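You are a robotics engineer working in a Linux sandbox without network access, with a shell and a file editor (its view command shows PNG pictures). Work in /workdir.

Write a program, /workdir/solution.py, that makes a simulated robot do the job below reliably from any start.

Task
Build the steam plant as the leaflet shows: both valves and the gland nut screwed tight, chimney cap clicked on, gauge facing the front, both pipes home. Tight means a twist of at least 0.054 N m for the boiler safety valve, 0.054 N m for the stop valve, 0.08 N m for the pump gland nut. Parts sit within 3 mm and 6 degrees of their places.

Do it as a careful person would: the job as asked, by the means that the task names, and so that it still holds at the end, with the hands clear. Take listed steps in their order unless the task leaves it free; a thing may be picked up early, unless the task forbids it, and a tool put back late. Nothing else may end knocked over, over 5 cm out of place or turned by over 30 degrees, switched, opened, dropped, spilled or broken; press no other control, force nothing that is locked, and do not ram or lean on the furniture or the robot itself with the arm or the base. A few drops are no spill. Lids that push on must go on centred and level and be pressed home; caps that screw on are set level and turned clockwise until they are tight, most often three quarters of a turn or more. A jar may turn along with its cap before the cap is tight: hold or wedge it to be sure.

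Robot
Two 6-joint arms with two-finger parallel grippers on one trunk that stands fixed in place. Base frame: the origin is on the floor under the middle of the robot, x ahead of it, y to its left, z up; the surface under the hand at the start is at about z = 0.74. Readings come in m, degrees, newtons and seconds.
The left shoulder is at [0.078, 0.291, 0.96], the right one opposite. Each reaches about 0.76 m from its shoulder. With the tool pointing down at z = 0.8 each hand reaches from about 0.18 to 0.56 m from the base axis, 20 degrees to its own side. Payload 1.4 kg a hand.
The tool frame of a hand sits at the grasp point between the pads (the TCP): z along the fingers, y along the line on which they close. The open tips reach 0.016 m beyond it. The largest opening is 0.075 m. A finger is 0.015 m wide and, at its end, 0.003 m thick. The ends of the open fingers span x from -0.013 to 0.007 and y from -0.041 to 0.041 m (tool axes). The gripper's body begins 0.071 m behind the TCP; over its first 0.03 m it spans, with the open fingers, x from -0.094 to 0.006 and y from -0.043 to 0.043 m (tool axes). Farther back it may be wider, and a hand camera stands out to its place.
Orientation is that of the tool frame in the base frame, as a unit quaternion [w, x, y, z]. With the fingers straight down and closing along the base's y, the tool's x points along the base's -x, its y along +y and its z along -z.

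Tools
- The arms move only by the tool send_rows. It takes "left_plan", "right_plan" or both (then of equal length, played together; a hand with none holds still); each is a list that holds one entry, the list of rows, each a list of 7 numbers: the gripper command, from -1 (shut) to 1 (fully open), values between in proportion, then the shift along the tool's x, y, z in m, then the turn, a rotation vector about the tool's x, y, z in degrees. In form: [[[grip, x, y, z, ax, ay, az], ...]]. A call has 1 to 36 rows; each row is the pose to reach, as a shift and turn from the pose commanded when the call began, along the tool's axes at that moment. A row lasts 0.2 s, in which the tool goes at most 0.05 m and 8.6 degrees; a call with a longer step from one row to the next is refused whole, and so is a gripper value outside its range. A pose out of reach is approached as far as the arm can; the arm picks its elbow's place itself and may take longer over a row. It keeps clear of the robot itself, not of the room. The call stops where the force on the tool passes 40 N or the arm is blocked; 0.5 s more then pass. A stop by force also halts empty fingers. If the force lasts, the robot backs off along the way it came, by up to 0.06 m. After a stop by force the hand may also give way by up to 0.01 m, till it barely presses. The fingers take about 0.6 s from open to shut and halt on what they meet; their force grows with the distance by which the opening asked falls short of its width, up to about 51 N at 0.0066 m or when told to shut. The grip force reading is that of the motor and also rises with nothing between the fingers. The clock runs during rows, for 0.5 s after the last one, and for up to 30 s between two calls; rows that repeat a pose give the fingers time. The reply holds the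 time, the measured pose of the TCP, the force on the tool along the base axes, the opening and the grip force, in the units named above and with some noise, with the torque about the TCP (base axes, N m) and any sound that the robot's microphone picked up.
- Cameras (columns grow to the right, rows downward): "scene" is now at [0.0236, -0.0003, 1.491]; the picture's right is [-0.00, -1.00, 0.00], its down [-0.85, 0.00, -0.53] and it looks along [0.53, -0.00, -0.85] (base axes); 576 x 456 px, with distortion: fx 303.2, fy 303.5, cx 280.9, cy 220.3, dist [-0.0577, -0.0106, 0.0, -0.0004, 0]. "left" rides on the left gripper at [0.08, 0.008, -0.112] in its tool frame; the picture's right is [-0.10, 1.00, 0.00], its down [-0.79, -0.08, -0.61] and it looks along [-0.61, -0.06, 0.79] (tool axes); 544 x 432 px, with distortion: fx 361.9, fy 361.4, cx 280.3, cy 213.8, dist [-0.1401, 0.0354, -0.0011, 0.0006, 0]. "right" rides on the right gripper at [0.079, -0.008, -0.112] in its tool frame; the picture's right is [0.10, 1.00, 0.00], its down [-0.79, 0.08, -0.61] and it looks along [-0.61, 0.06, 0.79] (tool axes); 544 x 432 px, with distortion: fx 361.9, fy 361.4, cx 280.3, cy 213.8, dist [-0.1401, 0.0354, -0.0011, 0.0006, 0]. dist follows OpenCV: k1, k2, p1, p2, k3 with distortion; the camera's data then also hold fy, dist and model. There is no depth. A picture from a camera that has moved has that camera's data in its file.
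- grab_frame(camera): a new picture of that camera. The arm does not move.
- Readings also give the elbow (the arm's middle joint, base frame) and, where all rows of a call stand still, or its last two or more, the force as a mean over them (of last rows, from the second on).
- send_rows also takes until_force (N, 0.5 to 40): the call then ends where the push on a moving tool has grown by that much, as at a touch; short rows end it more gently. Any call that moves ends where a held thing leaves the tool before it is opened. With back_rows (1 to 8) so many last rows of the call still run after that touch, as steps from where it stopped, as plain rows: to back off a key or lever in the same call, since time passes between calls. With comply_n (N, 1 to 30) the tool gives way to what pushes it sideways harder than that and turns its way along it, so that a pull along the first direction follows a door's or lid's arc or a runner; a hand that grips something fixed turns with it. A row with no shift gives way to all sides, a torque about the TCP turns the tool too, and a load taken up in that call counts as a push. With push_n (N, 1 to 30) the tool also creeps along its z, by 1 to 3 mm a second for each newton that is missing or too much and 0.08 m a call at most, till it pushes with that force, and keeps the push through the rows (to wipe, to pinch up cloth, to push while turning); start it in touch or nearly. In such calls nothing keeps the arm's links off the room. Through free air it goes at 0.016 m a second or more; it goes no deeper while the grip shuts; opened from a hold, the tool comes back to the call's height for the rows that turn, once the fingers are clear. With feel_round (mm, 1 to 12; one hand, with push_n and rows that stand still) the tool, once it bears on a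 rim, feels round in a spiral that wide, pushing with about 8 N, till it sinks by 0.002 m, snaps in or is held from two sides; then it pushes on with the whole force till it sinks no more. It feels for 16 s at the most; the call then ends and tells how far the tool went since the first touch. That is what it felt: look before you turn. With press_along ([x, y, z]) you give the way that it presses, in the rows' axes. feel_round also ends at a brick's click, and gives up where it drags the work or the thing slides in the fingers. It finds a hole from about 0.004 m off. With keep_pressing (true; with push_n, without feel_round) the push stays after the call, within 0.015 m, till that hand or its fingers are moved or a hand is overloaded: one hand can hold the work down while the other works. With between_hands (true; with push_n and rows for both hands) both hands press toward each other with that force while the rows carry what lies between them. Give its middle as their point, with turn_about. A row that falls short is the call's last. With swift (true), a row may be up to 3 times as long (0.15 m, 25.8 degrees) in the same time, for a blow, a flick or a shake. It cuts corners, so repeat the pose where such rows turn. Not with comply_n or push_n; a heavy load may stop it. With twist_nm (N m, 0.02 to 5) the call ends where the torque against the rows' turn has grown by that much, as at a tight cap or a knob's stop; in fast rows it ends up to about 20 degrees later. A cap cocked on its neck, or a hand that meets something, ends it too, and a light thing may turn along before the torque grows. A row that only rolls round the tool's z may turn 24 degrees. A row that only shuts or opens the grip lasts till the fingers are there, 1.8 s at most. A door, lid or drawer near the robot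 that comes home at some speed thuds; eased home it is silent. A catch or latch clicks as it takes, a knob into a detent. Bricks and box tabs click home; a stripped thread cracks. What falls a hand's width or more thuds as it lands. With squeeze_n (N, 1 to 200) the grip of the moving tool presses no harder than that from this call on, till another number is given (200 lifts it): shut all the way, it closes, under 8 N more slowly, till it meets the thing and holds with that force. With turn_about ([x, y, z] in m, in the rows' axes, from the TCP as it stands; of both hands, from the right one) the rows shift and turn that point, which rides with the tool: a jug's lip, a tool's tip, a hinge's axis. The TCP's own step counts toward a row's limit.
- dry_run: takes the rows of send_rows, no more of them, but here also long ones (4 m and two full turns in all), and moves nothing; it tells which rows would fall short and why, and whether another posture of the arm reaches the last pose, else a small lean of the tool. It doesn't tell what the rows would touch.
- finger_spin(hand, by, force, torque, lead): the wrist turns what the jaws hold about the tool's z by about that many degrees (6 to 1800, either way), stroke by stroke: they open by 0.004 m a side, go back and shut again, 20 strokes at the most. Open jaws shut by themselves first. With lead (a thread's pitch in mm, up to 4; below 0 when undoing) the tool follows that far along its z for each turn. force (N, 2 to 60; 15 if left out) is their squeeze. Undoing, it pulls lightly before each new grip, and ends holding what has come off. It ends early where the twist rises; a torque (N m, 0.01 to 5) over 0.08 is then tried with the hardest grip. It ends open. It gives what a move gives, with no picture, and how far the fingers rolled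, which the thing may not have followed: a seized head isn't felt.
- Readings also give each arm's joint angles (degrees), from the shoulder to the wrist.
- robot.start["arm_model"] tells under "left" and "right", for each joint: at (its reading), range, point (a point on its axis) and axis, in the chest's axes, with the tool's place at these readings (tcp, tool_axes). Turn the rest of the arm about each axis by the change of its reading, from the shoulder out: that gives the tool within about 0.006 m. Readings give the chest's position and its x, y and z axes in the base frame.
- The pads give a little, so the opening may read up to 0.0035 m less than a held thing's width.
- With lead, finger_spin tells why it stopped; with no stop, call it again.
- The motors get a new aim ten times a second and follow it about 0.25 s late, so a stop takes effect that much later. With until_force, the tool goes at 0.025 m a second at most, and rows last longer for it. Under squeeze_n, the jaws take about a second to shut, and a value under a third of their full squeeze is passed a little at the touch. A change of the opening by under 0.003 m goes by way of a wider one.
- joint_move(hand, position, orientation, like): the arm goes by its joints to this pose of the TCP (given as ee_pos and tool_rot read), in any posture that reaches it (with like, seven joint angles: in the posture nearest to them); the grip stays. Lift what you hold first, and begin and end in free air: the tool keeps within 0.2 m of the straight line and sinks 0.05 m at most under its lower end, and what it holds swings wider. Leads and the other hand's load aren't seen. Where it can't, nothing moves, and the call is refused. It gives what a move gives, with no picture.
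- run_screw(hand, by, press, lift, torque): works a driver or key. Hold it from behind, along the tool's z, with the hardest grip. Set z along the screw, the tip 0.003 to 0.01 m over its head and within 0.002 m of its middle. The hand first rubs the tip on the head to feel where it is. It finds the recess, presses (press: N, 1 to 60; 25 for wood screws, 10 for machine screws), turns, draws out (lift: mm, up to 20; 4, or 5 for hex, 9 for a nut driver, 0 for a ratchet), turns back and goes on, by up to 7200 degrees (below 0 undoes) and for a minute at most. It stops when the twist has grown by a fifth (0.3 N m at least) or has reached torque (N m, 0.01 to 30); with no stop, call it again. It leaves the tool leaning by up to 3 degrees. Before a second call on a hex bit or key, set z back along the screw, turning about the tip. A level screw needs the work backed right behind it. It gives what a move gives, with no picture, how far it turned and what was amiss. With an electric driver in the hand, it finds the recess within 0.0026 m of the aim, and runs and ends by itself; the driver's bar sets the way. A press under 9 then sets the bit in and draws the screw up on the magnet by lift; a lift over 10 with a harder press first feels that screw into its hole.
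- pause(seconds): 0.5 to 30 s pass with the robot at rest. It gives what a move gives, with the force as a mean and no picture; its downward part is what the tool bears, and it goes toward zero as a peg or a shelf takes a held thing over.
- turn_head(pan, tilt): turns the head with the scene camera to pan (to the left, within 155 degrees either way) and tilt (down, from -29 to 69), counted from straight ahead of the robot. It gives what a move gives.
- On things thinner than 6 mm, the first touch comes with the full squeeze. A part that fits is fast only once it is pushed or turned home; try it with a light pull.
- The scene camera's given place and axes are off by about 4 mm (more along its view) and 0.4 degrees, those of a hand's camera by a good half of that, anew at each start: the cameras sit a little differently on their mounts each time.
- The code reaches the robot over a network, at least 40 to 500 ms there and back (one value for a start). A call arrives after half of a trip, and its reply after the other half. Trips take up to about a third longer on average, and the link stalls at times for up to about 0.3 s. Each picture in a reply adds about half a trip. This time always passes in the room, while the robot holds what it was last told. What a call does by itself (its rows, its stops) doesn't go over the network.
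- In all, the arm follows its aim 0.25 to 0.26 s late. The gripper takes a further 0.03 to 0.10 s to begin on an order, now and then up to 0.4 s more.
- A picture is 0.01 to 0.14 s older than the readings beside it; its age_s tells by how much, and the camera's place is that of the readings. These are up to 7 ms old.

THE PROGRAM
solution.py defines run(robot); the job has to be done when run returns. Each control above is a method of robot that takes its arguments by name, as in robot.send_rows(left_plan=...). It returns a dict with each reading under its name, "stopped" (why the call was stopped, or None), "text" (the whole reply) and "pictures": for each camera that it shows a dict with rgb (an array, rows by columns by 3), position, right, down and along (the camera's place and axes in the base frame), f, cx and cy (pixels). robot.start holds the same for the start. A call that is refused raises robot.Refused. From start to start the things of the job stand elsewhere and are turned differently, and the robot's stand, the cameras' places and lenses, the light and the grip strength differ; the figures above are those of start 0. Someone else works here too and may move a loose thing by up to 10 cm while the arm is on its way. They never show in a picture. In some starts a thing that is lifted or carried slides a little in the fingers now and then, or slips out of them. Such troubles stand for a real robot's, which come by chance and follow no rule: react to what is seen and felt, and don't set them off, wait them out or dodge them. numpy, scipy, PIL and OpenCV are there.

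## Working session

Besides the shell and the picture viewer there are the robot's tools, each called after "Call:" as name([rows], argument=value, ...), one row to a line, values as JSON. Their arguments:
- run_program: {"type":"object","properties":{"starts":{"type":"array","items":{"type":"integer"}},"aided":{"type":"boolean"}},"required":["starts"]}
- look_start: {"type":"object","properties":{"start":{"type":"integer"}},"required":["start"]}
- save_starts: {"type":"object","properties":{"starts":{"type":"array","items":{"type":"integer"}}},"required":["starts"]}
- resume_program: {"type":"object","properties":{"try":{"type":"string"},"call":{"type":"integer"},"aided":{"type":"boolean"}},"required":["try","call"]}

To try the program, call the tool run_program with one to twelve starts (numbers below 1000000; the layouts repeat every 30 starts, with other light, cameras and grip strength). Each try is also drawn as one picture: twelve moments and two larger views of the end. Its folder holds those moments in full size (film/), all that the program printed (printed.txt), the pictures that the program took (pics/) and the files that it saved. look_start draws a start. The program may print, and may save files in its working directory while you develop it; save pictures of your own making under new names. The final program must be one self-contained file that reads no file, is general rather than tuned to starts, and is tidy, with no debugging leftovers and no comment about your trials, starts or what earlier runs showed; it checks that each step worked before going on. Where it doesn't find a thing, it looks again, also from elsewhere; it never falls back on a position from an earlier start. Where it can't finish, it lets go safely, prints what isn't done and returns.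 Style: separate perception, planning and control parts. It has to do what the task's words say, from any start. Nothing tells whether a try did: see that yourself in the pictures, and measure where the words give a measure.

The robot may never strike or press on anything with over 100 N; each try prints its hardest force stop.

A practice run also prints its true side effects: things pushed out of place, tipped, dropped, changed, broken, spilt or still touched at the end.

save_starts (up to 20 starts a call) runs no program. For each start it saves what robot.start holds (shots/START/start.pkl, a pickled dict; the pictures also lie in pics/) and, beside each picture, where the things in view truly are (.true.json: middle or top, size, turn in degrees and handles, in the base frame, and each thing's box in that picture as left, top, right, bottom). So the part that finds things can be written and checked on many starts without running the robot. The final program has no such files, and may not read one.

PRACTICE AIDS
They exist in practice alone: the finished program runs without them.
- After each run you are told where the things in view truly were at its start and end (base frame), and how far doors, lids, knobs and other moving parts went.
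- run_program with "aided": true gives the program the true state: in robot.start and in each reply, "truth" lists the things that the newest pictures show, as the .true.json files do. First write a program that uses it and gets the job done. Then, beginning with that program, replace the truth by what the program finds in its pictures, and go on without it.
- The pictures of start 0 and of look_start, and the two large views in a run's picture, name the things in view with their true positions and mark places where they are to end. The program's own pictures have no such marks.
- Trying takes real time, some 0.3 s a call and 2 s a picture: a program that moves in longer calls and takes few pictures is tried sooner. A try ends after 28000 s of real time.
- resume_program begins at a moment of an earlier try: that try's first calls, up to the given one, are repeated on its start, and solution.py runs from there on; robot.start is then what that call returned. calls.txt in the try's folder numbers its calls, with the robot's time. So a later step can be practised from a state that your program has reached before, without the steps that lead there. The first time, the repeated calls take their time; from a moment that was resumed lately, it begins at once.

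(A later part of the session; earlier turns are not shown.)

```bash
cd /workdir; cat src/42_pilot.py src/50_job.py
```

```text
# =============================================================================
# Control: moving about and looking
# =============================================================================

# Poses of the left tool (x, y, z, heading, pitch); the right one mirrors them.
PARK = (0.22, 0.5, 1.02, 50, 10)
SURVEY = [(0.25, 0.36, 0.98, 15, -5), (0.24, 0.12, 0.97, -45, -5), (0.30, 0.20, 1.0, -20, 12),
          (0.44, 0.14, 0.98, -30, 22), (0.40, 0.17, 0.97, 50, 12), (0.46, 0.38, 1.0, 10, 22),
          (0.37, 0.50, 0.97, -65, 10)]
SURVEY_CHANGES = [(0, 0, 0, 0, 0), (0, 0.04, 0.02, -10, 6), (0.01, -0.04, 0, 10, 8)]
WORK_AREA = (0.2, -0.62), (0.86, 0.7)
SEARCH_ORDER = ("boiler", "firebox", "tank", "pump", "wide pipe", "narrow pipe", "lid", "chimney", "ram",
                "gauge", "burner", "strainer", "cap", "gland nut", "stop valve", "safety valve")
LEAST_SIGHT, FAIR_SIGHT, COLOUR_CREDIT = 0.42, 0.66, 0.15
WIDE_WAYS, NARROW_WAYS = ((1, 0), (0.55, 0), (1, 60)), ((0.55, 200), (0.28, 400))
HOLD_SHIFT, HOLD_TURN = np.array([1.5, 0.8, 1.5]) * MM, np.array([1.5, 3, 2]) * DEG
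SEAT_SHIFT, SEAT_TURN = 2.3 * MM, 4 * DEG


def posture(hand, spot):
    x, y, z, yaw, pitch = spot
    sign = 1 if hand.side == "left" else -1
    return hand.model.solve(pose(tool_rotation(sign * yaw * DEG, pitch * DEG), (x, sign * y, z)))


def is_same(one, other):
    return one.name == other.name and np.linalg.norm(one.middle - other.middle) < 15 * MM


class Pilot:
    """Takes the arms from place to place, clear of the scene and of each other."""

    def __init__(self, rig, scene):
        self.rig, self.scene = rig, scene

    def space(self):
        return Space(self.scene, [hand.load for hand in self.rig.hands])

    def try_go(self, hand, goal, opening=None, ways=WIDE_WAYS):
        other, space = self.rig.other(hand), self.space()
        if arm_gap(hand.model, goal, other.model, other.angles) < ARM_GAP / 2:
            return False
        for berth, detours in ways:
            path = plan_path(space, hand.model, hand.angles, goal, hand.cloud(opening),
                             other.model, other.angles, LOADED_CRUISE if hand.load else CRUISE, berth, detours)
            if path is not None:
                with contextlib.suppress(Blocked):
                    hand.travel(path, np.sqrt(berth) * (0.7 if hand.load else 1.0), opening)
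                    return True
                break
        return False

    def go(self, hand, goal, opening=None):
        """Gets to a posture, if need be by a narrow way. Returns whether the other arm had to be parked."""
        if self.try_go(hand, goal, opening):
            return False
        other = self.rig.other(hand)
        self.try_go(other, posture(other, PARK))
        if not self.try_go(hand, goal, opening, WIDE_WAYS + NARROW_WAYS):
            raise Trouble(f"no clear path for the {hand.side} arm")
        return True

    def make_room(self, hand, tools):
        """Parks the other arm if it is near any of the poses that a hand is about to take."""
        other = self.rig.other(hand)
        if arm_gap(hand.model, hand.model.solve(tools), other.model, other.angles).min() < 1.5 * ARM_GAP:
            self.park(other)

    def park(self, hand):
        self.go(hand, posture(hand, PARK))

    def post(self, hand, marks, hiding, other_path=(), eyes=(), slope=30 * DEG, along=None):
        """Brings a hand to where its camera shows the marks. Returns whether it got there."""
        other = self.rig.other(hand)
        goal = plan_view(self.space(), hand, marks, hiding, other.model, [other.angles, *other_path], eyes, slope, along)
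        return goal is not None and self.try_go(hand, goal, WIDEST)


class Watcher:
    """Takes the pictures that keep the scene true."""

    def __init__(self, pilot):
        self.pilot, self.rig, self.scene = pilot, pilot.rig, pilot.scene
        self.doubted, self.sights, self.surveys = [], {}, 0

    def look(self, hand):
        view = hand.look()
        if self.scene.register(view):
            hand.anchor(view)
        return view

    def survey(self):
        """Pictures of the whole table, from both hands and the head; each time from a little elsewhere."""
        views, change = [], np.array(SURVEY_CHANGES[self.surveys % len(SURVEY_CHANGES)])
        self.surveys += 1
        for hand in self.rig.hands:
            for spot in SURVEY:
                goal = posture(hand, spot + change)
                if hand.model.leeway(goal) > 0 and self.pilot.try_go(hand, goal, 0):
                    views.append(self.look(hand))
            self.pilot.park(hand)
        for pan in (20, -20):
            views.append(self.rig.overview(pan, 50))
            self.scene.register(views[-1])
        return views

    def find_parts(self, names, views, area=WORK_AREA):
        for name in names:
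            self.scene.parts.pop(name, None)
        finder = Finder(self.scene, views, *area)
        phantoms = [one for one, other in itertools.combinations(self.doubted, 2)
                    if one.name in names and is_same(one, other)]
        for body in [*self.scene.parts.values(), *phantoms]:
            finder.exclude(body)
        for name in sorted(names, key=SEARCH_ORDER.index):
            body = finder.find(KINDS[name])
            if body:
                self.scene.parts[name] = body
                finder.exclude(body)

    def take_stock(self):
        """Surveys the table, and searches for the loose parts that are not surely where they were."""
        views, parts = self.survey(), self.scene.parts
        loose = [body for body in parts.values() if body.parent is None and not self.scene.near_seat(body)]
        judge = loose and Judge(self.scene, views)
        rated = by_quality(judge.best_of(KINDS[body.name], [body.local]) for body in loose)
        parts.update((body.name, body) for body in rated)
        unsure = {body.name: body for body in rated if body.quality < SURE_QUALITY}
        self.find_parts([name for name in KINDS if name in unsure or name not in parts], views)
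        parts.update((name, by_quality([body, parts.get(name)])[0]) for name, body in unsure.items())

    def refit(self, body, views):
        """Fits a part that stands on the plant to pictures, and rates it."""
        body.loosen_about(body.local[:3, 3], information(2.5 * MM, 4 * DEG))
        outlines, _ = fit([(view, body) for view in views], [body],
                          [other for other in self.scene.bodies() if other.name != body.name])
        body.quality = edge_support(outlines.values())

    def sight(self, hand, body):
        """Refits a resting part to a new picture and the last ones of it. A poor fit is doubted once."""
        views, is_loose = [self.look(hand), *self.sights.pop(body, [])[:2]], not self.scene.near_seat(body)
        if is_loose:
            found = Judge(self.scene, views).follow(body)
            body.local, body.quality = found.local, found.quality
        else:
            self.refit(body, views)
        is_new = is_loose and not any(is_same(body, other) for other in self.doubted)
        if body.quality < (FAIR_SIGHT if is_new else LEAST_SIGHT):
            self.doubted.append(copy.copy(body))
            raise Lost(f"the {body.name} is not where it was")
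        self.sights = {body: views}

    def find_in_hand(self, body, views, slack):
        """Fits a held part to pictures; unless it looks right, tries how it may have slid, swung or spun."""
        expected, down = body.local, -views[0].tool.world[2, :3] * [1, 0, 1]
        places = [shift(*(drop * MM * down)) @ turn(Y_AXIS, swing * DEG, (0, 0, 8 * MM)) @ expected
                  for drop in (0, 4, 8, 12, 17) for swing in (0, 12, -12, 25, -25)]
        if KINDS[body.name].symmetry != ROUND:
            places += [expected @ turn(UP, spin * DEG) for spin in (13, -13)]
        trials = []
        for place in places:
            body.local, scale = place, 2 if trials else slack
            body.loosen_about(np.zeros(3), information(scale * HOLD_SHIFT, scale * HOLD_TURN))
            outlines, _ = fit([(view, body) for view in views], [body], self.scene.bodies(), (6, 4, 2, 1))
            support, count = edge_support(outlines.values()), sum(map(len, outlines.values()))
            trials.append(((support - 0.4) * count + (0 if trials else 10 + 0.06 * count / slack),
                           body.local, body.prior, body.info))
            if len(trials) == 1 and support > 0.55 + 0.08 * slack:
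                break
        _, body.local, body.prior, body.info = max(trials, key=lambda trial: trial[0])

    def measure(self, hand, observer, base=None, slack=1.0):
        """Fits the hand's load, the hand and the part's base to pictures from the hands."""
        body, views = hand.load, [self.look(eye) for eye in (hand, observer) if eye]
        body.parent = views[0].tool
        self.find_in_hand(body, views, slack)
        free = [body, *views]
        if base in self.scene.seated:
            free.append(base.loosen(information(0.5 * MM, 0.5 * DEG), KINDS[base.name].seat_pose))
        pairs = [(view, body) for view in views] + [p for view in views for p in self.scene.landmarks(view)]
        outlines, _ = fit(pairs, free, self.scene.bodies(), (1.5, 1, 0.7))
        hand.anchor(views[0])
        body.parent = hand.frame
        body.quality = edge_support(outlines[view, body] for view in views)
        return views

    def shows_seated(self, kind, views):
        """Whether pictures show a part on its seat. It is left at the pose that they show."""
        body = self.scene.parts[kind.name]
        trials = [Body(kind.name, kind.shape, place)
                  for place in (self.scene.seat_like(kind, body.world), body.world)]
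        for trial in trials:
            self.refit(trial, views)
        best = trials[trials[1].quality > trials[0].quality + 0.03]
        self.scene.detach(body)
        body.local, body.quality = best.local, best.quality
        miss = twist_between(self.scene.seat_like(kind, body.world), body.world)
        return (body.quality > LEAST_SIGHT and np.linalg.norm(miss[:3]) < SEAT_SHIFT
                and np.linalg.norm(miss[3:]) < SEAT_TURN)

    def close_ups(self, kind):
        """Pictures of a part's seat from two sides."""
        marks = carry(self.scene.seat_of(kind), thinned(kind.shape.skin, 8 * MM))
        marks = marks[marks[:, 2] > marks[:, 2].max() - 15 * MM] if kind.well else marks
        hiding, views = self.scene.bodies([self.scene.parts.get(kind.name)]), []
        for hand in self.rig.hands * 2:
            if len(views) < 2 and self.pilot.post(hand, marks, hiding, eyes=[view.world[:3, 3] for view in views],
                                                  slope=(70 if kind.well else 35) * DEG):
                views.append(self.look(hand))
        return views

    def confirm(self, kind, views):
        """Notes a part as seated if these pictures, or else close-ups, show it so."""
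        if self.shows_seated(kind, views) or self.shows_seated(kind, views + self.close_ups(kind)):
            self.scene.attach(kind)
        return self.scene.is_seated(kind)

    def review(self):
        """Checks that the parts which can be seen are still on their seats."""
        kinds = [kind for name, kind in KINDS.items() if name not in ENCLOSED and self.scene.is_seated(kind)]
        views = [view for kind in kinds if kind.name in ("boiler", "pump") for view in self.close_ups(kind)]
        for kind in kinds:
            self.confirm(kind, views)

    def look_around(self, spot):
        """Pictures of the table around a spot, from both hands and the head."""
        around = np.arange(12) * np.pi / 6
        marks = np.c_[spot[:2] + 0.1 * np.c_[np.cos(around), np.sin(around)], np.full(12, BOARD_TOP + 0.02)]
        views = []
        for hand in sorted(self.rig.hands, key=lambda hand: -hand.model.base[1, 3] * spot[1])[::-1]:
            for slope in 75 * DEG, 45 * DEG:
                eyes = [view.world[:3, 3] for view in views]
                if self.pilot.post(hand, marks, self.scene.seated, eyes=eyes, slope=slope):
                    views.append(self.look(hand))
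            self.pilot.park(hand)
        views.append(self.rig.overview(heading(spot) / DEG, 50))
        self.scene.register(views[-1])
        return views

    def find_again(self, kind):
        """Looks for a part around where it last was, then on its seat, then all over the table."""
        name, parts = kind.name, self.scene.parts
        last, views, found, is_home = parts.get(name), [], [], False

        def search(area):
            self.find_parts([name], views, area)
            return by_quality(found + [parts.pop(name, None)])

        if last:
            views = self.look_around(last.middle)
            found = search((last.middle[:2] - 0.16, last.middle[:2] + 0.16))
        if last and self.scene.near_seat(last) and not (found and found[0].quality > 0.8):
            parts[name] = last
            is_home = self.shows_seated(kind, self.close_ups(kind))
            if is_home or last.quality > LEAST_QUALITY:
                last.quality += COLOUR_CREDIT
                found = by_quality(found + [last])
        if not found or found[0].quality < SURE_QUALITY:
            if found:
                parts[name] = found[0]
            views += self.survey()
            found = search(WORK_AREA)
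        if not found:
            self.doubted = []
            raise Lost(f"the {name} is nowhere to be seen")
        parts[name] = found[0]
        if found[0] is last and is_home and self.scene.is_fast(kind):
            self.scene.attach(kind)

# =============================================================================
# The job
# =============================================================================

MOST_LEGS, MOST_DEAD_ENDS = 14, 3


def first_look(rig):
    """Parks the arms out of the head's sight and finds the board."""
    for hand in rig.hands:
        hand.find_mount()
        hand.travel([posture(hand, PARK)], opening=0)
    for pan, tilt in (0, 54), (10, 46), (-10, 62):
        scene = Scene.from_overview(rig.overview(pan, tilt))
        if scene:
            return scene
    raise Trouble("the bedplate was not found")


@contextlib.contextmanager
def tolerated():
    """Reports trouble in a step that the job can go on without."""
    try:
        yield
    except Trouble as trouble:
        print(f"trouble: {trouble}")


class Builder:
    """Fits the parts in the leaflet's order, and gets over what goes wrong on the way."""

    def __init__(self, rig):
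        self.rig, self.scene = rig, first_look(rig)
        self.pilot = Pilot(rig, self.scene)
        self.watcher = Watcher(self.pilot)

    def router(self, kind, barred=()):
        return Router(self.scene, self.rig.hands, kind, barred)

    def carry_out(self, kind, leg, barred):
        """Makes a transfer. If it fails, the hand draws back and the grasp is barred."""
        transfer = Transfer(self.watcher, kind, leg)
        try:
            transfer.run()
        except Trouble as trouble:
            if transfer.attempted is not None:
                barred.append((leg.hand, transfer.attempted))
            with tolerated():
                transfer.abandon(isinstance(trouble, Lost))
            raise

    def lay_down(self):
        """Empties the hands onto the board."""
        for body in [hand.load for hand in self.rig.hands if hand.load]:
            kind, barred = KINDS[body.name], []
            for _ in range(3):
                leg = body.parent and self.router(kind, barred).way_down(body)
                with tolerated():
                    if leg:
                        self.carry_out(kind, leg, barred)

    def early_leg(self, kind, barred):
        """A transfer that moves a part aside now, if the plant will stand in the way when its turn comes."""
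        self.lay_down()
        body, future = self.scene.parts[kind.name], self.scene.foreseen(kind)
        late = Router(future, self.rig.hands, kind).first_leg(future.parts[kind.name])
        if late and late.cost < 3 * TRANSFER_COST or self.scene.near_seat(body):
            return None
        early = self.router(kind, barred).first_leg(body, future)
        return early if early and (not late or early.cost < late.cost - 1.5) else None

    def next_leg(self, kind, barred):
        """The next transfer on a part's way to its seat."""
        leg = self.router(kind, barred).first_leg(self.scene.parts[kind.name])
        if leg is None:
            raise Lost(f"there is no way to take the {kind.name} to its seat")
        return leg

    def work_on(self, kind, choose):
        """Makes the transfers that are chosen for a part, and finds it again when it is lost."""
        barred, dead_ends, lost, dropped = [], 0, kind.name not in self.scene.parts, False
        for _ in range(MOST_LEGS):
            leg = None
            try:
                if lost:
                    self.lay_down()
                    self.watcher.find_again(kind)
                if dropped:
                    self.prepare()
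                lost = dropped = False
                leg = not self.scene.is_seated(kind) and choose(kind, barred)
                if not leg:
                    return
                self.carry_out(kind, leg, barred)
            except Trouble as trouble:
                print(f"trouble: {trouble}")
                lost, dropped = lost or isinstance(trouble, (Lost, Unseen)), dropped or isinstance(trouble, Dropped)
                dead_ends += leg is None
            if dead_ends == MOST_DEAD_ENDS:
                return

    def prepare(self):
        """Finds the loose parts, and moves aside those that could not be reached later."""
        self.watcher.take_stock()
        for kind in KINDS.values():
            self.work_on(kind, self.early_leg)
            self.lay_down()

    def fit(self, kind):
        self.work_on(kind, self.next_leg)
        if not self.scene.is_seated(kind):
            raise Trouble(f"the {kind.name} could not be fitted")

    def build(self):
        self.prepare()
        for kind in KINDS.values():
            self.fit(kind)

    def finish(self):
        """Lets go, looks the plant over, draws the arms back and returns the parts that are not fitted."""
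        self.lay_down()
        self.watcher.review()
        if all(name in TOPMOST for name in self.missing()):
            with tolerated():
                for name in self.missing():
                    self.fit(KINDS[name])
            self.lay_down()
        for hand in self.rig.hands:
            with tolerated():
                self.pilot.park(hand)
        return self.missing()

    def missing(self):
        return [name for name, kind in KINDS.items() if not self.scene.is_seated(kind)]


def run(robot):
    missing = list(KINDS)
    with tolerated():
        builder = Builder(Rig(robot))
        with tolerated():
            builder.build()
        missing = builder.finish()
    print(f"not fitted: {', '.join(missing)}" if missing else "the steam plant is built")
```

```bash
cd /workdir; cat src/44_skills.py
```

```text
# =============================================================================
# Control: picking, placing and fastening
# =============================================================================

STIR_ROWS, STIR_RADIUS, STIR_SWING, STIR_FORCE = 20, 1.5 * MM, 3.5 * DEG, 2.5
SLIDE_FORCE = 1.2
STROKE_TURNS = np.arange(96, -97, -8) * DEG
SCREW_GAP, GAP_DOUBT, THREAD_LEAD = 0.8 * MM, 0.6 * MM, MM / (2 * np.pi)
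SAFE_SLIP, OVERTURN = 5 * MM, 500 * DEG
RUNNING_SQUEEZE, TIGHT_SQUEEZE, IDLE_TWIST = 14, 28, 0.05


def stand_off(space, hand, near, cloud):
    """The pose from which a pose near a grasp is best approached, and to which the hand draws back."""
    options = [shift(z=up) @ near @ shift(z=-back)
               for up, back in ((0, 0.06), (0.03, 0.03), (0.06, 0), (0, 0.03), (0.03, 0), (0, 0.01))]

    def worth(option):
        angles = hand.model.solve(option)
        return sum(min(spare, 0) for spare in (
            space.room(straight(near, option), cloud).min() - 10 * MM, space.forearm_gap(hand.model, angles) - 10 * MM,
            stand_gap(hand.model, option) - STAND_GAP, hand.model.leeway(angles) - DEG))

    return max(options, key=worth)


def stirred(poses, point, radius, swing):
    """The poses with a circling and a swinging about the upright through a point laid over them."""
    rows = np.arange(len(poses))
    fade = np.minimum(rows[::-1] / 3, 1)
    circle = radius * fade * np.exp(2j * np.pi * rows / 9)
    yaws = swing * fade * np.sin(np.pi * rows / 2)
    return np.array([shift(step.real, step.imag) @ turn(UP, yaw, carry(tool, point)) @ tool
                     for step, yaw, tool in zip(circle, yaws, poses)])


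class Transfer:
    """Carries out one leg of a part's route."""

    def __init__(self, watcher, kind, leg):
        self.watcher, self.pilot, self.scene = watcher, watcher.pilot, watcher.scene
        self.kind, self.leg, self.hand, self.station = kind, leg, leg.hand, leg.station
        self.body = self.scene.parts[kind.name]
        self.entry = self.station.entry
        self.rim = kind.rim if self.station.final else self.entry
        self.thread, self.shy = np.array([kind.thread, kind.shy]) * MM * self.station.final
        self.observer, self.is_at, self.is_in = None, None, False
        self.attempted = self.body.world @ leg.pick

    def run(self):
        captive = self.scene.is_captive(self.body)
        if captive:
            self.resume()
        else:
            if not self.hand.load:
                self.pick()
            self.bring()
        self.insert() if self.entry else self.press(1.0)
        self.is_in = True
        if self.thread:
            self.screw(captive)
        if self.shy:
            self.hand.move(self.goal(self.shy))
            self.hand.settle(self.goal(self.shy), MM, self.foot)
        if self.station.final:
            self.scene.fastened.add(self.kind.name)
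        self.release()
        if self.station.final:
            self.confirm()

    def abandon(self, lost):
        """Takes the hand out after a mishap: up with its load, or else open and back."""
        hand = self.hand
        if hand.load and not (lost or self.is_in):
            rise = self.rim + HOVER - self.offset[2]
            if rise > 3 * MM and np.hypot(*self.offset[:2]) < 30 * MM:
                hand.head_for(shift(z=rise) @ hand.pose)
        elif hand.load or self.is_at:
            self.release()

    # Where things are

    def respin(self, place, like):
        return spun_like(place, like) if self.kind.symmetry == ROUND else place

    @property
    def target(self):
        place = self.station.place
        return self.scene.seat_like(self.kind, place) if self.station.final else place

    def goal(self, height=0.0):
        """The tool's pose that holds the part at a height over its station."""
        return shift(z=height) @ self.target @ inverse(self.body.local)

    def swung(self, angle, height):
        """The tool's pose in the planned grasp, swung about the part's axis."""
        return shift(z=height) @ self.target @ turn(UP, angle) @ self.leg.put

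    @property
    def foot(self):
        return self.body.local[:3, 3]

    @property
    def offset(self):
        """How high the part is over its station, and how far aside where it enters."""
        miss = (self.body.world - self.target)[:3]
        return miss[:, 3] + max(self.entry - miss[2, 3], 0) * miss[:, 2] * [1, 1, 0]

    def is_sunk(self):
        return -3 * MM < self.offset[2] < self.entry - 2.2 * MM and np.hypot(*self.offset[:2]) < 4.5 * MM

    def is_tighter(self, tool, planned, opening):
        """Whether the hand has markedly less room in a pose than in the one that was planned."""
        model, space = self.hand.model, Space(self.scene, [self.body])
        now, before = crowding(space, model, np.array([tool, planned]), gripper_cloud(model, opening))
        return now > before + 1.5 and differ(tool, planned, 2 * MM, 2 * DEG)

    def measure(self, slack):
        """Finds out how the part lies in the jaws; deep in a well, only where the hand is."""
        self.hand.check_hold()
        if self.station.final and self.kind.well and self.offset[2] < self.kind.well * MM / 2:
            self.watcher.look(self.hand)
            return
        base = self.scene.base_of(self.kind) if self.station.final else None
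        self.watcher.measure(self.hand, self.observer, base, slack if self.observer else slack / 2)
        self.body.local = self.respin(self.body.local, inverse(self.leg.put))
        if self.body.quality < 0.35 and not self.is_sunk():
            raise Unseen(f"the {self.body.name} is not seen in the hand")
        if not self.is_in and differ(self.leg.put, inverse(self.body.local), 6 * MM, 10 * DEG):
            self.attempted = None
            raise Trouble(f"the {self.body.name} has shifted in the jaws")

    # The steps

    def take_hold(self, grip, planned):
        """Closes the jaws on the part, which was planned to be at a pose, looking at it on the way."""
        hand, body = self.hand, self.body
        opening = open_for(self.leg.width, self.leg.origin.play)

        def grasp(back=0.0):
            return self.respin(body.local, planned) @ grip @ shift(z=-back)

        def sight():
            self.watcher.sight(hand, body)
            if differ(planned @ grip, grasp(), 9 * MM, 8 * DEG) or self.is_tighter(grasp(), planned @ grip, opening):
                self.attempted = None
                raise Trouble(f"the {body.name} lies otherwise than planned")

        start = stand_off(self.pilot.space(), hand, grasp(BACK_OFF), hand.cloud(opening))
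        self.pilot.make_room(hand, np.array([start, grasp(), shift(z=self.leg.origin.lift) @ grasp()]))
        self.pilot.go(hand, hand.model.solve(start), opening)
        sight()
        hand.move(grasp(BACK_OFF), 0.7)
        sight()
        self.is_at, self.watcher.sights = self.leg.origin, {}
        hand.move(grasp(BACK_OFF - 10 * MM))
        hand.settle(grasp(BACK_OFF - 10 * MM), 2.5 * MM)
        hand.move(grasp(7 * MM))
        hand.move(grasp())
        hand.settle(grasp(), 1.2 * MM)
        held = inverse(hand.pose) @ body.local
        hand.grip(0)
        if not hand.holds(self.leg.width):
            raise Lost(f"the jaws missed the {body.name}")
        body.local, body.parent = self.respin(held, inverse(self.leg.put)), hand.frame
        hand.load, hand.load_width, hand.lead_samples = body, self.leg.width, 0

    def pick(self):
        self.take_hold(self.leg.pick, self.body.local)
        self.scene.fastened.discard(self.kind.name)
        lifted = shift(z=self.leg.origin.lift) @ self.hand.pose
        self.hand.head_for(lifted)
        if (lifted - self.hand.pose)[2, 3] > 5 * MM:
            self.hand.head_for(lifted)

    def resume(self):
        """Takes hold of a part that has caught on its seat, to go on fastening it."""
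        self.attempted = self.station.place @ self.leg.put
        self.take_hold(self.leg.put, self.target)
        self.is_at, self.is_in = self.station, True
        self.post_observer()
        self.measure(2)

    def post_observer(self):
        """Brings the other hand to where it sees the part go in, or else out of the way."""
        hand, observer, hover = self.hand, self.pilot.rig.other(self.hand), self.goal(self.rim + HOVER)
        tools = [hover, self.goal(), self.goal() @ shift(z=-0.09), self.goal(0.06) @ shift(z=-BACK_OFF)]
        if self.thread:
            tools += [self.swung(angle, 0) for angle in self.stroke_range()[::3]]
        path = hand.model.solve(np.array(tools))
        marks = carry(shift(z=self.rim + 3 * MM) @ self.target, thinned(self.kind.shape.skin, 8 * MM))
        hiding = self.scene.bodies([self.body]) + arm_bodies(hand.model, path[0], hand.opening)
        if self.pilot.post(observer, marks, hiding, path, [carry(hover, hand.model.mount[:3, 3])],
                           along=hover[:3, 1]):
            self.observer = observer
        else:
            self.observer = None
            self.pilot.park(observer)

    def bring(self):
        """Carries the part to above its station, with the other hand watching."""
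        self.attempted = self.station.place @ self.leg.put
        self.body.local = self.respin(self.body.local, inverse(self.leg.put))
        self.post_observer()
        self.hand.check_hold()
        if self.pilot.go(self.hand, self.hand.model.solve(self.goal(self.rim + HOVER))) or not self.observer:
            self.post_observer()
        self.is_at = self.station
        self.measure(2)
        if self.is_tighter(self.goal(), self.swung(0, 0), open_for(self.leg.width, self.station.play)):
            self.attempted = None
            raise Trouble(f"the {self.body.name} is held otherwise than planned")

    def touch_down(self):
        hand, entry = self.hand, self.entry
        if self.offset[2] < entry + 2 * MM:
            hand.head_for(shift(z=entry + 6 * MM - self.offset[2]) @ hand.pose)
        if self.offset[2] > self.rim + 9 * MM > entry + 9 * MM:
            hand.move(self.goal(self.rim + 3 * MM))
        hand.move(self.goal(entry + 7 * MM))
        hand.move(self.goal(entry + 3 * MM))
        hand.settle(self.goal(entry + 2.5 * MM), 1.5 * MM, self.foot, tries=2)
        hand.bear(np.array([self.goal(entry - 1.5 * MM)] * 3), np.ones(3), self.foot)

    def stir(self, centre):
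        """Rubs the part about on the rim of its station, so that it may find its way in."""
        poses = [shift(*centre) @ self.goal(min(self.offset[2], self.entry))] * STIR_ROWS
        self.hand.bear(stirred(poses, self.foot, STIR_RADIUS, STIR_SWING),
                       np.minimum(np.arange(STIR_ROWS) / 8, 1) * STIR_FORCE, self.foot)

    def press(self, force):
        """Slides the part down, presses it onto its station and eases off."""
        gentle, clicks = min(force, SLIDE_FORCE), self.pilot.rig.clicks
        heights = np.linspace(self.offset[2], self.shy, int(abs(self.offset[2] - self.shy) / (3 * MM)) + 3)
        poses = np.array([self.goal(height) for height in np.r_[heights, np.full(7, self.shy)]])
        forces = np.r_[np.full(len(heights), gentle), np.linspace(gentle, force, 5), force, force]
        with contextlib.suppress(Blocked):
            self.hand.bear(stirred(poses, self.foot, MM, 1.5 * DEG) if self.entry else poses, forces, self.foot)
            if force > gentle:
                self.hand.bear(poses[-2:], [force / 2, gentle], self.foot)
        if self.kind.clicks and self.station.final and self.pilot.rig.clicks > clicks:
            self.scene.fastened.add(self.kind.name)

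    def insert(self):
        """Works the part down into its station: till it clicks, is home, or rests on its thread."""
        kind, seating = self.kind, self.station.final and not self.shy
        force, centre, allowed = kind.press if seating else SLIDE_FORCE, np.zeros(3), 1.3 * MM
        for attempt in range(9):
            if not self.is_sunk():
                if attempt % 3 == 0 or np.hypot(*self.offset[:2]) > 4.5 * MM:
                    self.touch_down()
                    centre = np.zeros(3)
                self.stir(centre)
            pressing = self.is_sunk() and not self.thread
            if pressing:
                self.press(force)
                if seating and kind.clicks and (self.scene.is_fast(kind) or force > 2 * kind.press):
                    return
                force += 0.4 * kind.press * (seating and kind.clicks)
            self.measure(0.4 if self.is_sunk() else 1)
            is_down = self.offset[2] < self.thread + self.shy + allowed and np.hypot(*self.offset[:2]) < 2.5 * MM
            if is_down and not (seating and kind.clicks):
                return
            allowed = min(allowed + 0.4 * MM * pressing, SEAT_SHIFT)
            centre = np.clip(centre - 0.7 * self.offset * [1, 1, 0], -4 * MM, 4 * MM)
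        raise Trouble(f"the {self.body.name} does not go in")

    def stroke_range(self):
        """The turns about the part's axis, highest first, through which the hand can swing freely."""
        model, middle = self.hand.model, len(STROKE_TURNS) // 2
        tools = np.array([self.swung(angle, 0) for angle in STROKE_TURNS])
        room = self.pilot.space().room(tools, gripper_cloud(model, open_for(self.leg.width)))
        angles = model.solve(tools)
        free = (model.leeway(angles) > 4 * DEG) & (model.elbow_leeway(angles) > 0.7 * STEADY_ELBOW) & (room > 2 * MM)
        free |= (STROKE_TURNS <= 0) & (STROKE_TURNS > -self.station.stroke)
        runs = np.cumsum(~free)
        return STROKE_TURNS[free & (runs == runs[middle])]

    def regrip(self, swing, start, gap, squeeze, look):
        """Opens the jaws, swings them back to the start of a stroke and shuts them on the part again."""
        hand = self.hand
        hand.relax()
        hand.grip(open_for(self.leg.width))
        angles = np.linspace(swing, start, int(abs(start - swing) / ROW_TURN) + 2)
        tools = np.array([self.swung(angle, gap) for angle in angles])
        hand.follow(hand.solve(tools), 1.0)
        if look:
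            self.watcher.look(hand)
        if hand.settle(tools[-1], 1.2 * MM, tries=5) > 4 * MM:
            raise Trouble(f"the jaws do not get back to the {self.body.name}")
        hand.grip(0, squeeze)
        self.body.local = self.respin(inverse(hand.pose) @ shift(z=gap) @ self.target, inverse(self.leg.put))

    def stroke(self, length, gap, force):
        """Turns the part clockwise and follows it down its thread, by gap at the most."""
        axis = self.body.world[:3, 3]
        poses = [shift(z=-min(angle * THREAD_LEAD, gap)) @ turn(UP, -angle, axis) @ self.hand.pose
                 for angle in np.linspace(0, length, int(length / ROW_TURN) + 2)[1:]]
        self.hand.bear(np.array(poses), np.full(len(poses), force), self.foot)

    def screw(self, resumed):
        """Runs the part down in long strokes, then turns on in short ones till the jaws slip on it."""
        turns, short = self.stroke_range(), 2 * SAFE_SLIP / self.leg.width
        start, swing, needed = 0.0, None, IDLE_TWIST + 1.3 * self.kind.twist
        self.hand.grip(0, RUNNING_SQUEEZE)
        for attempt in range(3):
            gap, doubt = (min(self.offset[2], self.thread), GAP_DOUBT) if resumed else (self.thread, 0)
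            twists = [0, 0, 0]
            while gap + doubt > -OVERTURN * THREAD_LEAD and np.median(twists[-3:]) < needed:
                length = np.clip((gap - doubt) / THREAD_LEAD, short, turns[0] - turns[-1])
                squeeze = RUNNING_SQUEEZE if length > short else TIGHT_SQUEEZE + 8 * attempt
                if swing is not None:
                    last, start = start, np.clip(length / 2, turns[-1] + length, turns[0])
                    self.regrip(swing, start, max(gap, 0), squeeze, abs(start - last) > 10 * DEG)
                length = min(length, start - turns[-1])
                self.stroke(length, max(gap, 0), 1.5 * (swing is None))
                twists.append(self.hand.twist * (squeeze > RUNNING_SQUEEZE))
                gap, swing = gap - length * THREAD_LEAD, start - length
            self.hand.relax()
            self.measure(2)
            if self.offset[2] < SCREW_GAP and (np.median(twists[-3:]) > needed or attempt == 2):
                return
            resumed = True
        raise Trouble(f"the {self.body.name} does not screw down")

    def release(self):
        """Lets go and draws back: along the fingers, but straight up out of a well."""
        hand, body, play = self.hand, self.body, self.is_at.play if self.is_at else JAW_PLAY
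        with contextlib.suppress(Trouble):
            hand.relax()
        self.scene.detach(body)
        if self.is_in and self.station.final and self.kind.is_fastener:
            body.local = shift(z=np.clip(self.offset[2], 0, self.thread)) @ self.target
        hand.load, opening = None, open_for(self.leg.width, play)
        hand.grip(opening)
        if hand.opening < opening - 0.8 * MM:
            hand.grip(hand.opening - MM)
        back, up = hand.pose @ shift(z=-BACK_OFF), shift(z=BACK_OFF) @ hand.pose
        hand.head_for(up if play < JAW_PLAY or hand.reaches(up) > hand.reaches(back) else back)
        self.is_at = None
        hand.head_for(stand_off(Space(self.scene, [body]), hand, hand.pose, hand.cloud()), 0.7)

    def confirm(self):
        watcher, kind = self.watcher, self.kind
        if not watcher.confirm(kind, [watcher.look(eye) for eye in (self.hand, self.observer) if eye]):
            raise (Trouble if self.body.quality > LEAST_SIGHT else Lost)(f"the {kind.name} is not on its seat")
```

```bash
cd /workdir; cat src/16_kinds.py src/34_route.py
```

```text
# =============================================================================
# The plant: its parts, where they sit and where they may be gripped
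# =============================================================================

ROUND = 0


@dataclass
class Grip:
    """A section that the jaws may close on, across its axis (mm, degrees).

    Its middle lies at front along the tool's x and at depth along its z. A spin of 0 closes
    along the part's y, one of 90 along its x; without spins, any will do."""
    at: tuple
    width: float
    depth: float
    spins: tuple = None
    axis: tuple = (0, 0, 1)
    cost: float = 0.0
    front: float = -2.0


@dataclass
class Kind:
    """A part: it sits on its base at seat, and is engaged over the last entry mm of its way down.

    It is pressed home with so many newtons, or screwed down by thread mm to a twist in N m. In a
    well that many mm deep the jaws let go shy mm above the seat, and open by only play mm."""
    name: str
    shape: Shape
    symmetry: int
    base: str
    seat: tuple
    entry: float
    grips: list
    stands: bool = True
    press: float = 5.0
    clicks: bool = False
    thread: float = 0.0
    twist: float = 0.0
    well: float = 0.0
    shy: float = 0.0
    play: float = 6.0

    @property
    def seat_pose(self):
        return pose(at=np.array(self.seat) * MM)

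    @property
    def rim(self):
        """The height over the seat from which the part is free to move aside."""
        return max(self.entry, self.well) * MM

    @property
    def is_fastener(self):
        return self.clicks or self.thread > 0

    @property
    def twins(self):
        """The turns about its own axis that leave the part looking the same."""
        count = self.symmetry or 1
        return [turn(UP, 2 * np.pi * i / count) for i in range(count)]


ACROSS_X, ACROSS_Y = (90, 270), (0, 180)


def pipe_grips(half_span, top):
    return [Grip((0, 0, top - 2.9), 5.8, 6, axis=(1, 0, 0)),
            Grip((0, 0, top - 20), 2 * half_span + 5.8, 6, ACROSS_X, cost=0.5)]


KINDS = {kind.name: kind for kind in [
    Kind("burner", burner_shape(), ROUND, "bedplate", (-95.2, 0, 8), 7,
         [Grip((0, 0, 12.5), 33.8, 10)]),
    Kind("firebox", firebox_shape(), 2, "bedplate", (-95.2, 0, 8), 7,
         [Grip((0, 0, 30), 56.4, 3)]),
    Kind("boiler", boiler_shape(), 1, "firebox", (0, 0, 45.1), 6.9,
         [Grip((0, 0, 68), 56.2, 2), Grip((0, 0, 46), 56.2, 2)]),
    Kind("safety valve", safety_valve_shape(), ROUND, "boiler", (-19.4, 0, 90.8), 5.6,
         [Grip((0, 0, 23), 15.6, 9)], stands=False, thread=3, twist=0.054),
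    Kind("stop valve", stop_valve_shape(), ROUND, "boiler", (19.6, 0, 89.9), 7.2,
         [Grip((0, 0, 25.5), 15.6, 9)], thread=3, twist=0.054),
    Kind("gauge", gauge_shape(), 1, "boiler", (0, -36.8, 67.4), 9.7,
         [Grip((0, 0, 39.4), 31, 7, ACROSS_X), Grip((0, 0, 42), 13.5, 7, ACROSS_Y),
          Grip((0, 0, 39.4), 31, 10, axis=(0, 1, 0), cost=1.5), Grip((0, 0, 15), 11.6, 10, cost=2.5)],
         stands=False),
    Kind("chimney", chimney_shape(), ROUND, "boiler", (0, 0, 87.6), 12.2,
         [Grip((0, 0, 56), 18.2, 6)]),
    Kind("cap", cap_shape(), ROUND, "chimney", (0, 0, 66.9), 7.6,
         [Grip((0, 0, 12), 27.8, 10)], press=12, clicks=True),
    Kind("tank", tank_shape(), 1, "bedplate", (98.3, 0, 8), 7,
         [Grip((0, 0, 42), 49.6, 3), Grip((-7.4, 0, 42), 64.4, 3, ACROSS_X, cost=0.5)]),
    Kind("pump", pump_shape(), 2, "bedplate", (11.1, 0, 8), 7,
         [Grip((0, 0, 48), 53.4, 3, ACROSS_X), Grip((0, 0, 54), 18.8, 5, ACROSS_Y),
          Grip((20, 0, 52), 13.4, 10, cost=2.5), Grip((-20, 0, 52), 13.4, 10, cost=2.5)]),
    Kind("strainer", strainer_shape(), ROUND, "tank", (0, 0, 4), 12,
         [Grip((0, 0, 37), 18, 11), Grip((0, 0, 37), 18, 12, cost=1.0, front=2), Grip((0, 0, 26), 18, 6)],
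         well=54, shy=8, play=1.8),
    Kind("gland nut", nut_shape(), ROUND, "pump", (0, 0, 65.8), 6.6,
         [Grip((0, 0, 12), 23.4, 10)], thread=3, twist=0.08),
    Kind("lid", lid_shape(), ROUND, "tank", (0, 0, 51.3), 6.9,
         [Grip((0, 0, 25), 13.8, 11)]),
    Kind("ram", ram_shape(), ROUND, "pump", (0, 0, 30), 51.6,
         [Grip((0, 0, 76), 22.2, 8), Grip((0, 0, 56), 9.6, 10, cost=1.0)], stands=False),
    Kind("wide pipe", wide_pipe_shape(), 2, "bedplate", (-33.1, 0, 61), 8.7,
         pipe_grips(24.1, 59.7), stands=False),
    Kind("narrow pipe", narrow_pipe_shape(), 2, "bedplate", (48.25, 0, 60.5), 9,
         pipe_grips(17, 47.6), stands=False),
]}
ENCLOSED = ("burner", "strainer")
TOPMOST = ("gauge", "lid", "ram", "wide pipe", "narrow pipe")


def resting_poses(kind):
    """The ways the part may rest on a level floor at the origin, upright first."""
    shape = kind.shape
    centre = shape.skin.mean(0)
    hull = ConvexHull(shape.hull - centre)
    normals, heights = hull.equations[:, :3], -hull.equations[:, 3]
    around = np.arange(8) * np.pi / 4
    nudges = unit(np.c_[0.15 * np.cos(around), 0.15 * np.sin(around), np.ones(8)])
    downs = [-UP]
    for down in normals[np.argsort(heights)]:
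        if kind.symmetry == ROUND:
            down = np.array([np.hypot(*down[:2]), 0, down[2]])
        if max(carry(twin, down) @ other for other in downs for twin in kind.twins) < 0.93:
            lifts = (hull.points @ basis(down) @ np.vstack([UP, nudges]).T).max(0)
            if lifts[1:].min() > lifts[0] - 0.06 * MM:
                downs.append(down)
    poses = []
    for down in downs:
        rot = align(down, -UP)
        poses.append(pose(rot, np.r_[-(rot @ shape.middle)[:2], -(shape.hull @ rot[2]).min()]))
    return poses


def turned_poses(kind, rest, step):
    """A resting pose at all headings that differ."""
    order = 1 if abs(rest[2, 2]) < 0.99 else kind.symmetry
    headings = np.arange(0, 2 * np.pi / order - 1e-6, step) if order else [0]
    return [turn(UP, angle) @ rest for angle in headings]

# =============================================================================
# Planning: grasps, and routes from grasp to grasp
# =============================================================================

WIDEST = 75 * MM
JAW_PLAY = 6 * MM
SHALLOWEST = 13
BACK_OFF = 30 * MM
HOVER = 14 * MM
SPINS, PITCHES = np.arange(0, 360, 15), np.arange(-180, 180, 10)
ROOM_COST = (np.inf, 3.0, 1.2, 0.4, 0.1, 0.0)
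TRANSFER_COST, BARRED_COST, BRUSH_COST = 3.0, 5.0, 6.0
FIRST_STROKE, STEADY_ELBOW = 45 * DEG, 22 * DEG


def open_for(width, play=JAW_PLAY):
    return np.minimum(width + 2 * play, WIDEST)


def levelled(place):
    """A round part's pose, spun about its axis till its y is level."""
    return place @ turn(UP, heading(place[2, :2]))


class Grasps:
    """The tool's poses on a part. Those of one family hold it alike, as it is round."""

    def __init__(self, kind):
        poses, rows, families = [], [], {}
        skin = thinned(kind.shape.skin, 3 * MM)
        for grip in kind.grips:
            frame = pose(basis(grip.axis), np.array(grip.at) * MM)
            depths = np.linspace(grip.depth, SHALLOWEST, 3 if grip.depth < 9 else 2)
            for spin, pitch, depth in itertools.product(grip.spins or SPINS, PITCHES, depths):
                tool = frame @ pose(tool_rotation(spin * DEG, pitch * DEG)) @ shift(-grip.front * MM, 0, -depth * MM)
                if self.fits(carry(inverse(tool), skin), grip.width * MM):
                    key = (id(grip), pitch, depth, spin * (kind.symmetry != ROUND))
                    poses.append(tool)
                    rows.append((grip.width * MM, grip.cost + 0.2 * (depth - grip.depth),
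                                 families.setdefault(key, len(families))))
        self.poses, (self.width, self.cost, self.family) = np.array(poses), np.array(rows).T

    def add_held(self, kind, tool, width):
        """Adds the grasp in which a hand now holds the part, as a family of its own."""
        spins = SPINS * DEG if kind.symmetry == ROUND else [0]
        self.poses = np.vstack([self.poses, [turn(UP, spin) @ tool for spin in spins]])
        self.width, self.cost, self.family = (
            np.r_[column, np.full(len(spins), value)] for column, value in (
                (self.width, width), (self.cost, 3.0), (self.family, self.family.max() + 1)))

    @staticmethod
    def fits(points, width):
        """Whether the jaws close on the part and nothing else of it is in the gripper's way."""
        x, y, z = points[:, 0] / MM, abs(points[:, 1]) / MM, points[:, 2] / MM
        back = np.interp(z, (-55, -13, 16), (-63, -31, -9))
        outer = open_for(width) / 2 / MM + np.interp(z, (-55, -13, 16), (26, 9, 5))
        finger = (z < 17.5) & (x > back) & (x < 9) & (y > width / 2 / MM + 1.2) & (y < outer)
        return not (finger | (z < -58) & (x < 12)).any()


@dataclass
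class Station:
    """A pose where a part may be picked or put; it is entered from lift above."""
    place: np.ndarray
    lift: float = 15 * MM
    entry: float = 0.0
    cost: float = 0.0
    final: bool = False
    stroke: float = 0.0
    play: float = JAW_PLAY
    prices: np.ndarray = None
    checked: bool = False


@dataclass
class Leg:
    """One transfer: a hand, the tool's poses on the part at either end, and where the part goes."""
    hand: object
    pick: np.ndarray
    put: np.ndarray
    width: float
    origin: Station
    station: Station
    cost: float


def posture_cost(model, angles, tools):
    leeway = model.leeway(angles) / DEG
    cost = (2 * (1 - leeway / 16).clip(0) ** 2 + (angles[..., 4] / (55 * DEG)) ** 2
            + 0.5 * (angles[..., 5] / (100 * DEG)) ** 2)
    return np.where((leeway > 3) & (stand_gap(model, tools) > STAND_GAP), cost, np.inf)


def crowding(space, model, tools, cloud):
    """What it costs that the gripper comes near things or the floor, and the wrist near tall things."""
    margin, height = space.measure(tools, cloud)
    gap = space.forearm_gap(model, model.solve(tools, exact=False))
    return (np.take(ROOM_COST, np.searchsorted(MARGINS, margin))
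            + np.select([height > 0.8 * MM, height > -0.5 * MM], [0, BRUSH_COST], np.inf)
            + np.where(gap > 2 * MM, np.interp(gap / MM, (5, 10, 15, 25), (BRUSH_COST, 2, 0.7, 0)), np.inf))


class Router:
    """Finds the cheapest chain of transfers that takes a part to its seat."""

    def __init__(self, scene, hands, kind, barred=()):
        self.scene, self.hands, self.kind, self.barred = scene, hands, kind, barred
        self.grasps = Grasps(kind)

    def seats(self, scene):
        kind, shy = self.kind, self.kind.shy * MM
        return [Station(scene.seat_of(kind) @ shift(z=shy) @ twin, kind.rim - shy + HOVER, kind.entry * MM,
                        final=True, stroke=FIRST_STROKE * (kind.thread > 0), play=kind.play * MM)
                for twin in kind.twins]

    def stopovers(self, body, space):
        """Where the part could be put down to be gripped anew: free spots of the board, or its holder."""
        kind, scene = self.kind, self.scene
        rests = resting_poses(kind)
        stations, attitudes = [], turned_poses(kind, rests[0], 30 * DEG) * kind.stands
        if (body.world[2, 2] < 0.7 or body.parent and not kind.stands) and len(rests) > 1:
            lying = [rest for rest in rests if abs(rest[2, 2]) < 0.7] or rests[1:]
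            nearest = max(lying, key=lambda rest: rest[2, :3] @ body.world[2, :3])
            attitudes += turned_poses(kind, nearest, 30 * DEG)
        if kind.name in HOLDERS_ON_BOARD and not kind.stands:
            depth = (CUP if kind.name == "ram" else HOLDER).high[2] - 3 * MM
            headings = np.arange(0, 360, 180 if kind.symmetry == 2 else 15 if kind.symmetry else 360)
            stations += [Station(scene.in_holder(kind.name) @ turn(UP, angle * DEG), depth + HOVER,
                                 depth, cost=1.5) for angle in headings]
        if kind.stands and 0.9 < body.world[2, 2] < 0.99:
            axis = body.world[:3, 2]
            leaning = align(axis, unit(axis + 0.5 * UP)) @ body.world[:3, :3]
            leaning = pose(leaning, -UP * (kind.shape.hull @ leaning[2]).min())
            attitudes += [turn(UP, yaw) @ leaning for yaw in np.arange(0, 360, 30) * DEG]
        for spot, cost in self.free_spots(space):
            stations += [Station(shift(*spot) @ attitude, cost=cost + 2 * (attitude[2, 2] < 0.999))
                         for attitude in attitudes]
        return stations

    def free_spots(self, space):
        reach = np.ptp(self.kind.shape.hull, axis=0)[:2 if self.kind.stands else 3].max() / 2
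        grid = np.array(list(itertools.product(np.arange(-34, 35), np.arange(-14, 15), [0.9]))) * 0.01
        spots = carry(self.scene.board.world, grid)
        spots = spots[(self.scene.inset(spots, self.scene.board) > reach + 8 * MM)
                      & (self.scene.inset(spots, self.scene.bedplate) < -reach - 8 * MM)]
        things = np.vstack([carry(body.world, body.shape.skin[::4]) for body in space.things])
        free = cKDTree(things[:, :2]).query(spots[:, :2])[0] - reach
        chosen = []
        while free.max() > 12 * MM and len(chosen) < 14:
            best = np.argmax(free.clip(max=0.045) - 0.1 * spots[:, 0] * (free > 12 * MM) + (free > 12 * MM))
            chosen.append((spots[best], 30 * max(0.04 - free[best], 0)))
            free[np.linalg.norm(spots - spots[best], axis=1) < 0.07] = 0
        return chosen

    def price(self, station):
        """The cost of each grasp at a station for each hand, as far as the arm's reach decides."""
        tools = station.place @ self.grasps.poses
        lean = np.arccos(-tools[:, 2, 2].clip(-1, 1))
        station.prices = np.full((len(self.hands), len(tools)), np.inf)
        for hand, prices in zip(self.hands, station.prices):
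            index = np.flatnonzero((lean < 92 * DEG) & (tools[:, 2, 3] + 0.2 * tools[:, 2, 0] > 0.6))
            prices[index] = self.grasps.cost[index] / 2 + station.cost / 2 + (
                (lean[index] / (50 * DEG)) ** 2 * (1 if station.entry else 0.3))
            for moved in self.sweep(station, tools):
                index = index[np.isfinite(prices[index])]
                angles = hand.model.solve(moved[index], exact=False)
                prices[index] += posture_cost(hand.model, angles, moved[index]) / 3
                if station.stroke:
                    prices[index] += (1 - hand.model.elbow_leeway(angles) / STEADY_ELBOW).clip(0) ** 2
        for hand, tool in self.barred:
            alike = ((tools[:, :3, :3] * tool[:3, :3]).sum((1, 2)) > 2.8) & (
                np.linalg.norm(tools[:, :3, 3] - tool[:3, 3], axis=1) < 25 * MM)
            station.prices[self.hands.index(hand), alike] += BARRED_COST

    @staticmethod
    def sweep(station, tools):
        poses = [tools, tools @ shift(z=-BACK_OFF), shift(z=station.lift) @ tools]
        if station.stroke:
            poses.append(turn(UP, -station.stroke, station.place[:3, 3]) @ tools)
        return poses

    def check(self, station, space):
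        """Adds to a station's prices what the things around it cost."""
        tools = station.place @ self.grasps.poses
        for (hand, prices), width in itertools.product(zip(self.hands, station.prices),
                                                       np.unique(self.grasps.width)):
            cloud = gripper_cloud(hand.model, open_for(width, station.play))
            worst = np.zeros(len(tools))
            for moved in self.sweep(station, tools)[::-1]:
                index = np.flatnonzero(np.isfinite(prices + worst) & (self.grasps.width == width))
                worst[index] = np.maximum(worst[index], crowding(space, hand.model, moved[index], cloud))
            prices += worst
        station.checked = True

    def cheapest(self, stations, direct=True):
        """The cheapest chain from the first station to a seat, as (hand, family, station) steps."""
        order = np.argsort(self.grasps.family, kind="stable")
        starts = np.flatnonzero(np.diff(self.grasps.family[order], prepend=-1))
        prices = np.array([np.minimum.reduceat(station.prices[:, order], starts, axis=1).ravel()
                           for station in stations])
        value = np.array([0 if station.final else np.inf for station in stations])
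        for _ in range(4):
            onward = prices[1:] + value[1:, None] + TRANSFER_COST
            value = np.minimum(value, (prices + onward.min(0)).min(1))
        options = onward if direct else np.where(value[1:, None] > 0, onward, np.inf)
        cost, chain, here = (prices[0] + options.min(0)).min(), [], 0
        while np.isfinite(cost) and not stations[here].final and len(chain) < 4:
            choice = np.argmin(prices[here] + options.min(0))
            here, options = 1 + options[:, choice].argmin(), onward
            chain.append((*divmod(choice, len(starts)), stations[here]))
        return cost, chain

    def origin(self, body, space):
        """The station that a route starts from; a held part has only the grasp that it is in."""
        holder = next((hand for hand in self.hands if hand.load is body), None)
        if holder:
            self.grasps.add_held(self.kind, inverse(body.local), holder.load_width)
            held = np.outer([hand is holder for hand in self.hands], self.grasps.family == self.grasps.family[-1])
            return Station(body.world, prices=np.where(held, 0, np.inf))
        if self.kind.symmetry == ROUND:
            body.local = levelled(body.local)
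        for play in [self.kind.play * MM] if self.scene.near_seat(body) else [JAW_PLAY, 0.6 * JAW_PLAY]:
            station = Station(body.world, self.scene.lift_for(body), cost=2.0 * (play < JAW_PLAY), play=play)
            self.price(station)
            self.check(station, space)
            if station.prices.min() < BRUSH_COST:
                break
        return station

    def leg(self, origin, hand, family, station, cost=0.0):
        pick, put = (np.argmin(end.prices[hand] + np.where(self.grasps.family == family, 0, np.inf))
                     for end in (origin, station))
        return Leg(self.hands[hand], self.grasps.poses[pick], self.grasps.poses[put],
                   self.grasps.width[pick], origin, station, cost)

    def first_leg(self, body, future=None):
        """The first transfer of the cheapest route, or None if there is no route.

        With a future scene, the route leads to a stopover now and to the seat only then."""
        space = Space(self.scene, [body])
        stations = [self.origin(body, space)] + self.seats(future or self.scene)
        if future:
            space = Space(self.scene, [body], future.seated)
        for station in stations[1:]:
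            self.price(station)
            self.check(station, Space(future, [future.parts[body.name]]) if future else space)
        cost, chain = self.cheapest(stations, not future)
        if cost > 2.4 * TRANSFER_COST and not self.scene.is_captive(body):
            for station in self.stopovers(body, space):
                self.price(station)
                stations.append(station)
            cost, chain = self.cheapest(stations, not future)
            while any(not station.checked for _, _, station in chain):
                for _, _, station in chain:
                    if not station.checked:
                        self.check(station, space)
                cost, chain = self.cheapest(stations, not future)
        return self.leg(stations[0], *chain[0], cost) if chain else None

    def way_down(self, body):
        """The transfer that lays a held part on the board just as it is held, or None."""
        space, rot = Space(self.scene, [body]), body.world[:3, :3]
        origin, centred = self.origin(body, space), pose(rot, -rot @ body.shape.middle)
        stations = [Station(self.scene.set_down(body.shape, shift(*spot) @ turn(UP, yaw) @ centred), cost=cost)
                    for spot, cost in self.free_spots(space) for yaw in np.arange(0, 360, 45) * DEG]
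        for station in stations:
            self.price(station)
            station.prices += origin.prices
        while stations and np.isfinite((best := min(stations, key=lambda s: s.prices.min())).prices.min()):
            if best.checked:
                return self.leg(origin, best.prices.min(1).argmin(), self.grasps.family[-1], best)
            self.check(best, space)
        return None
```

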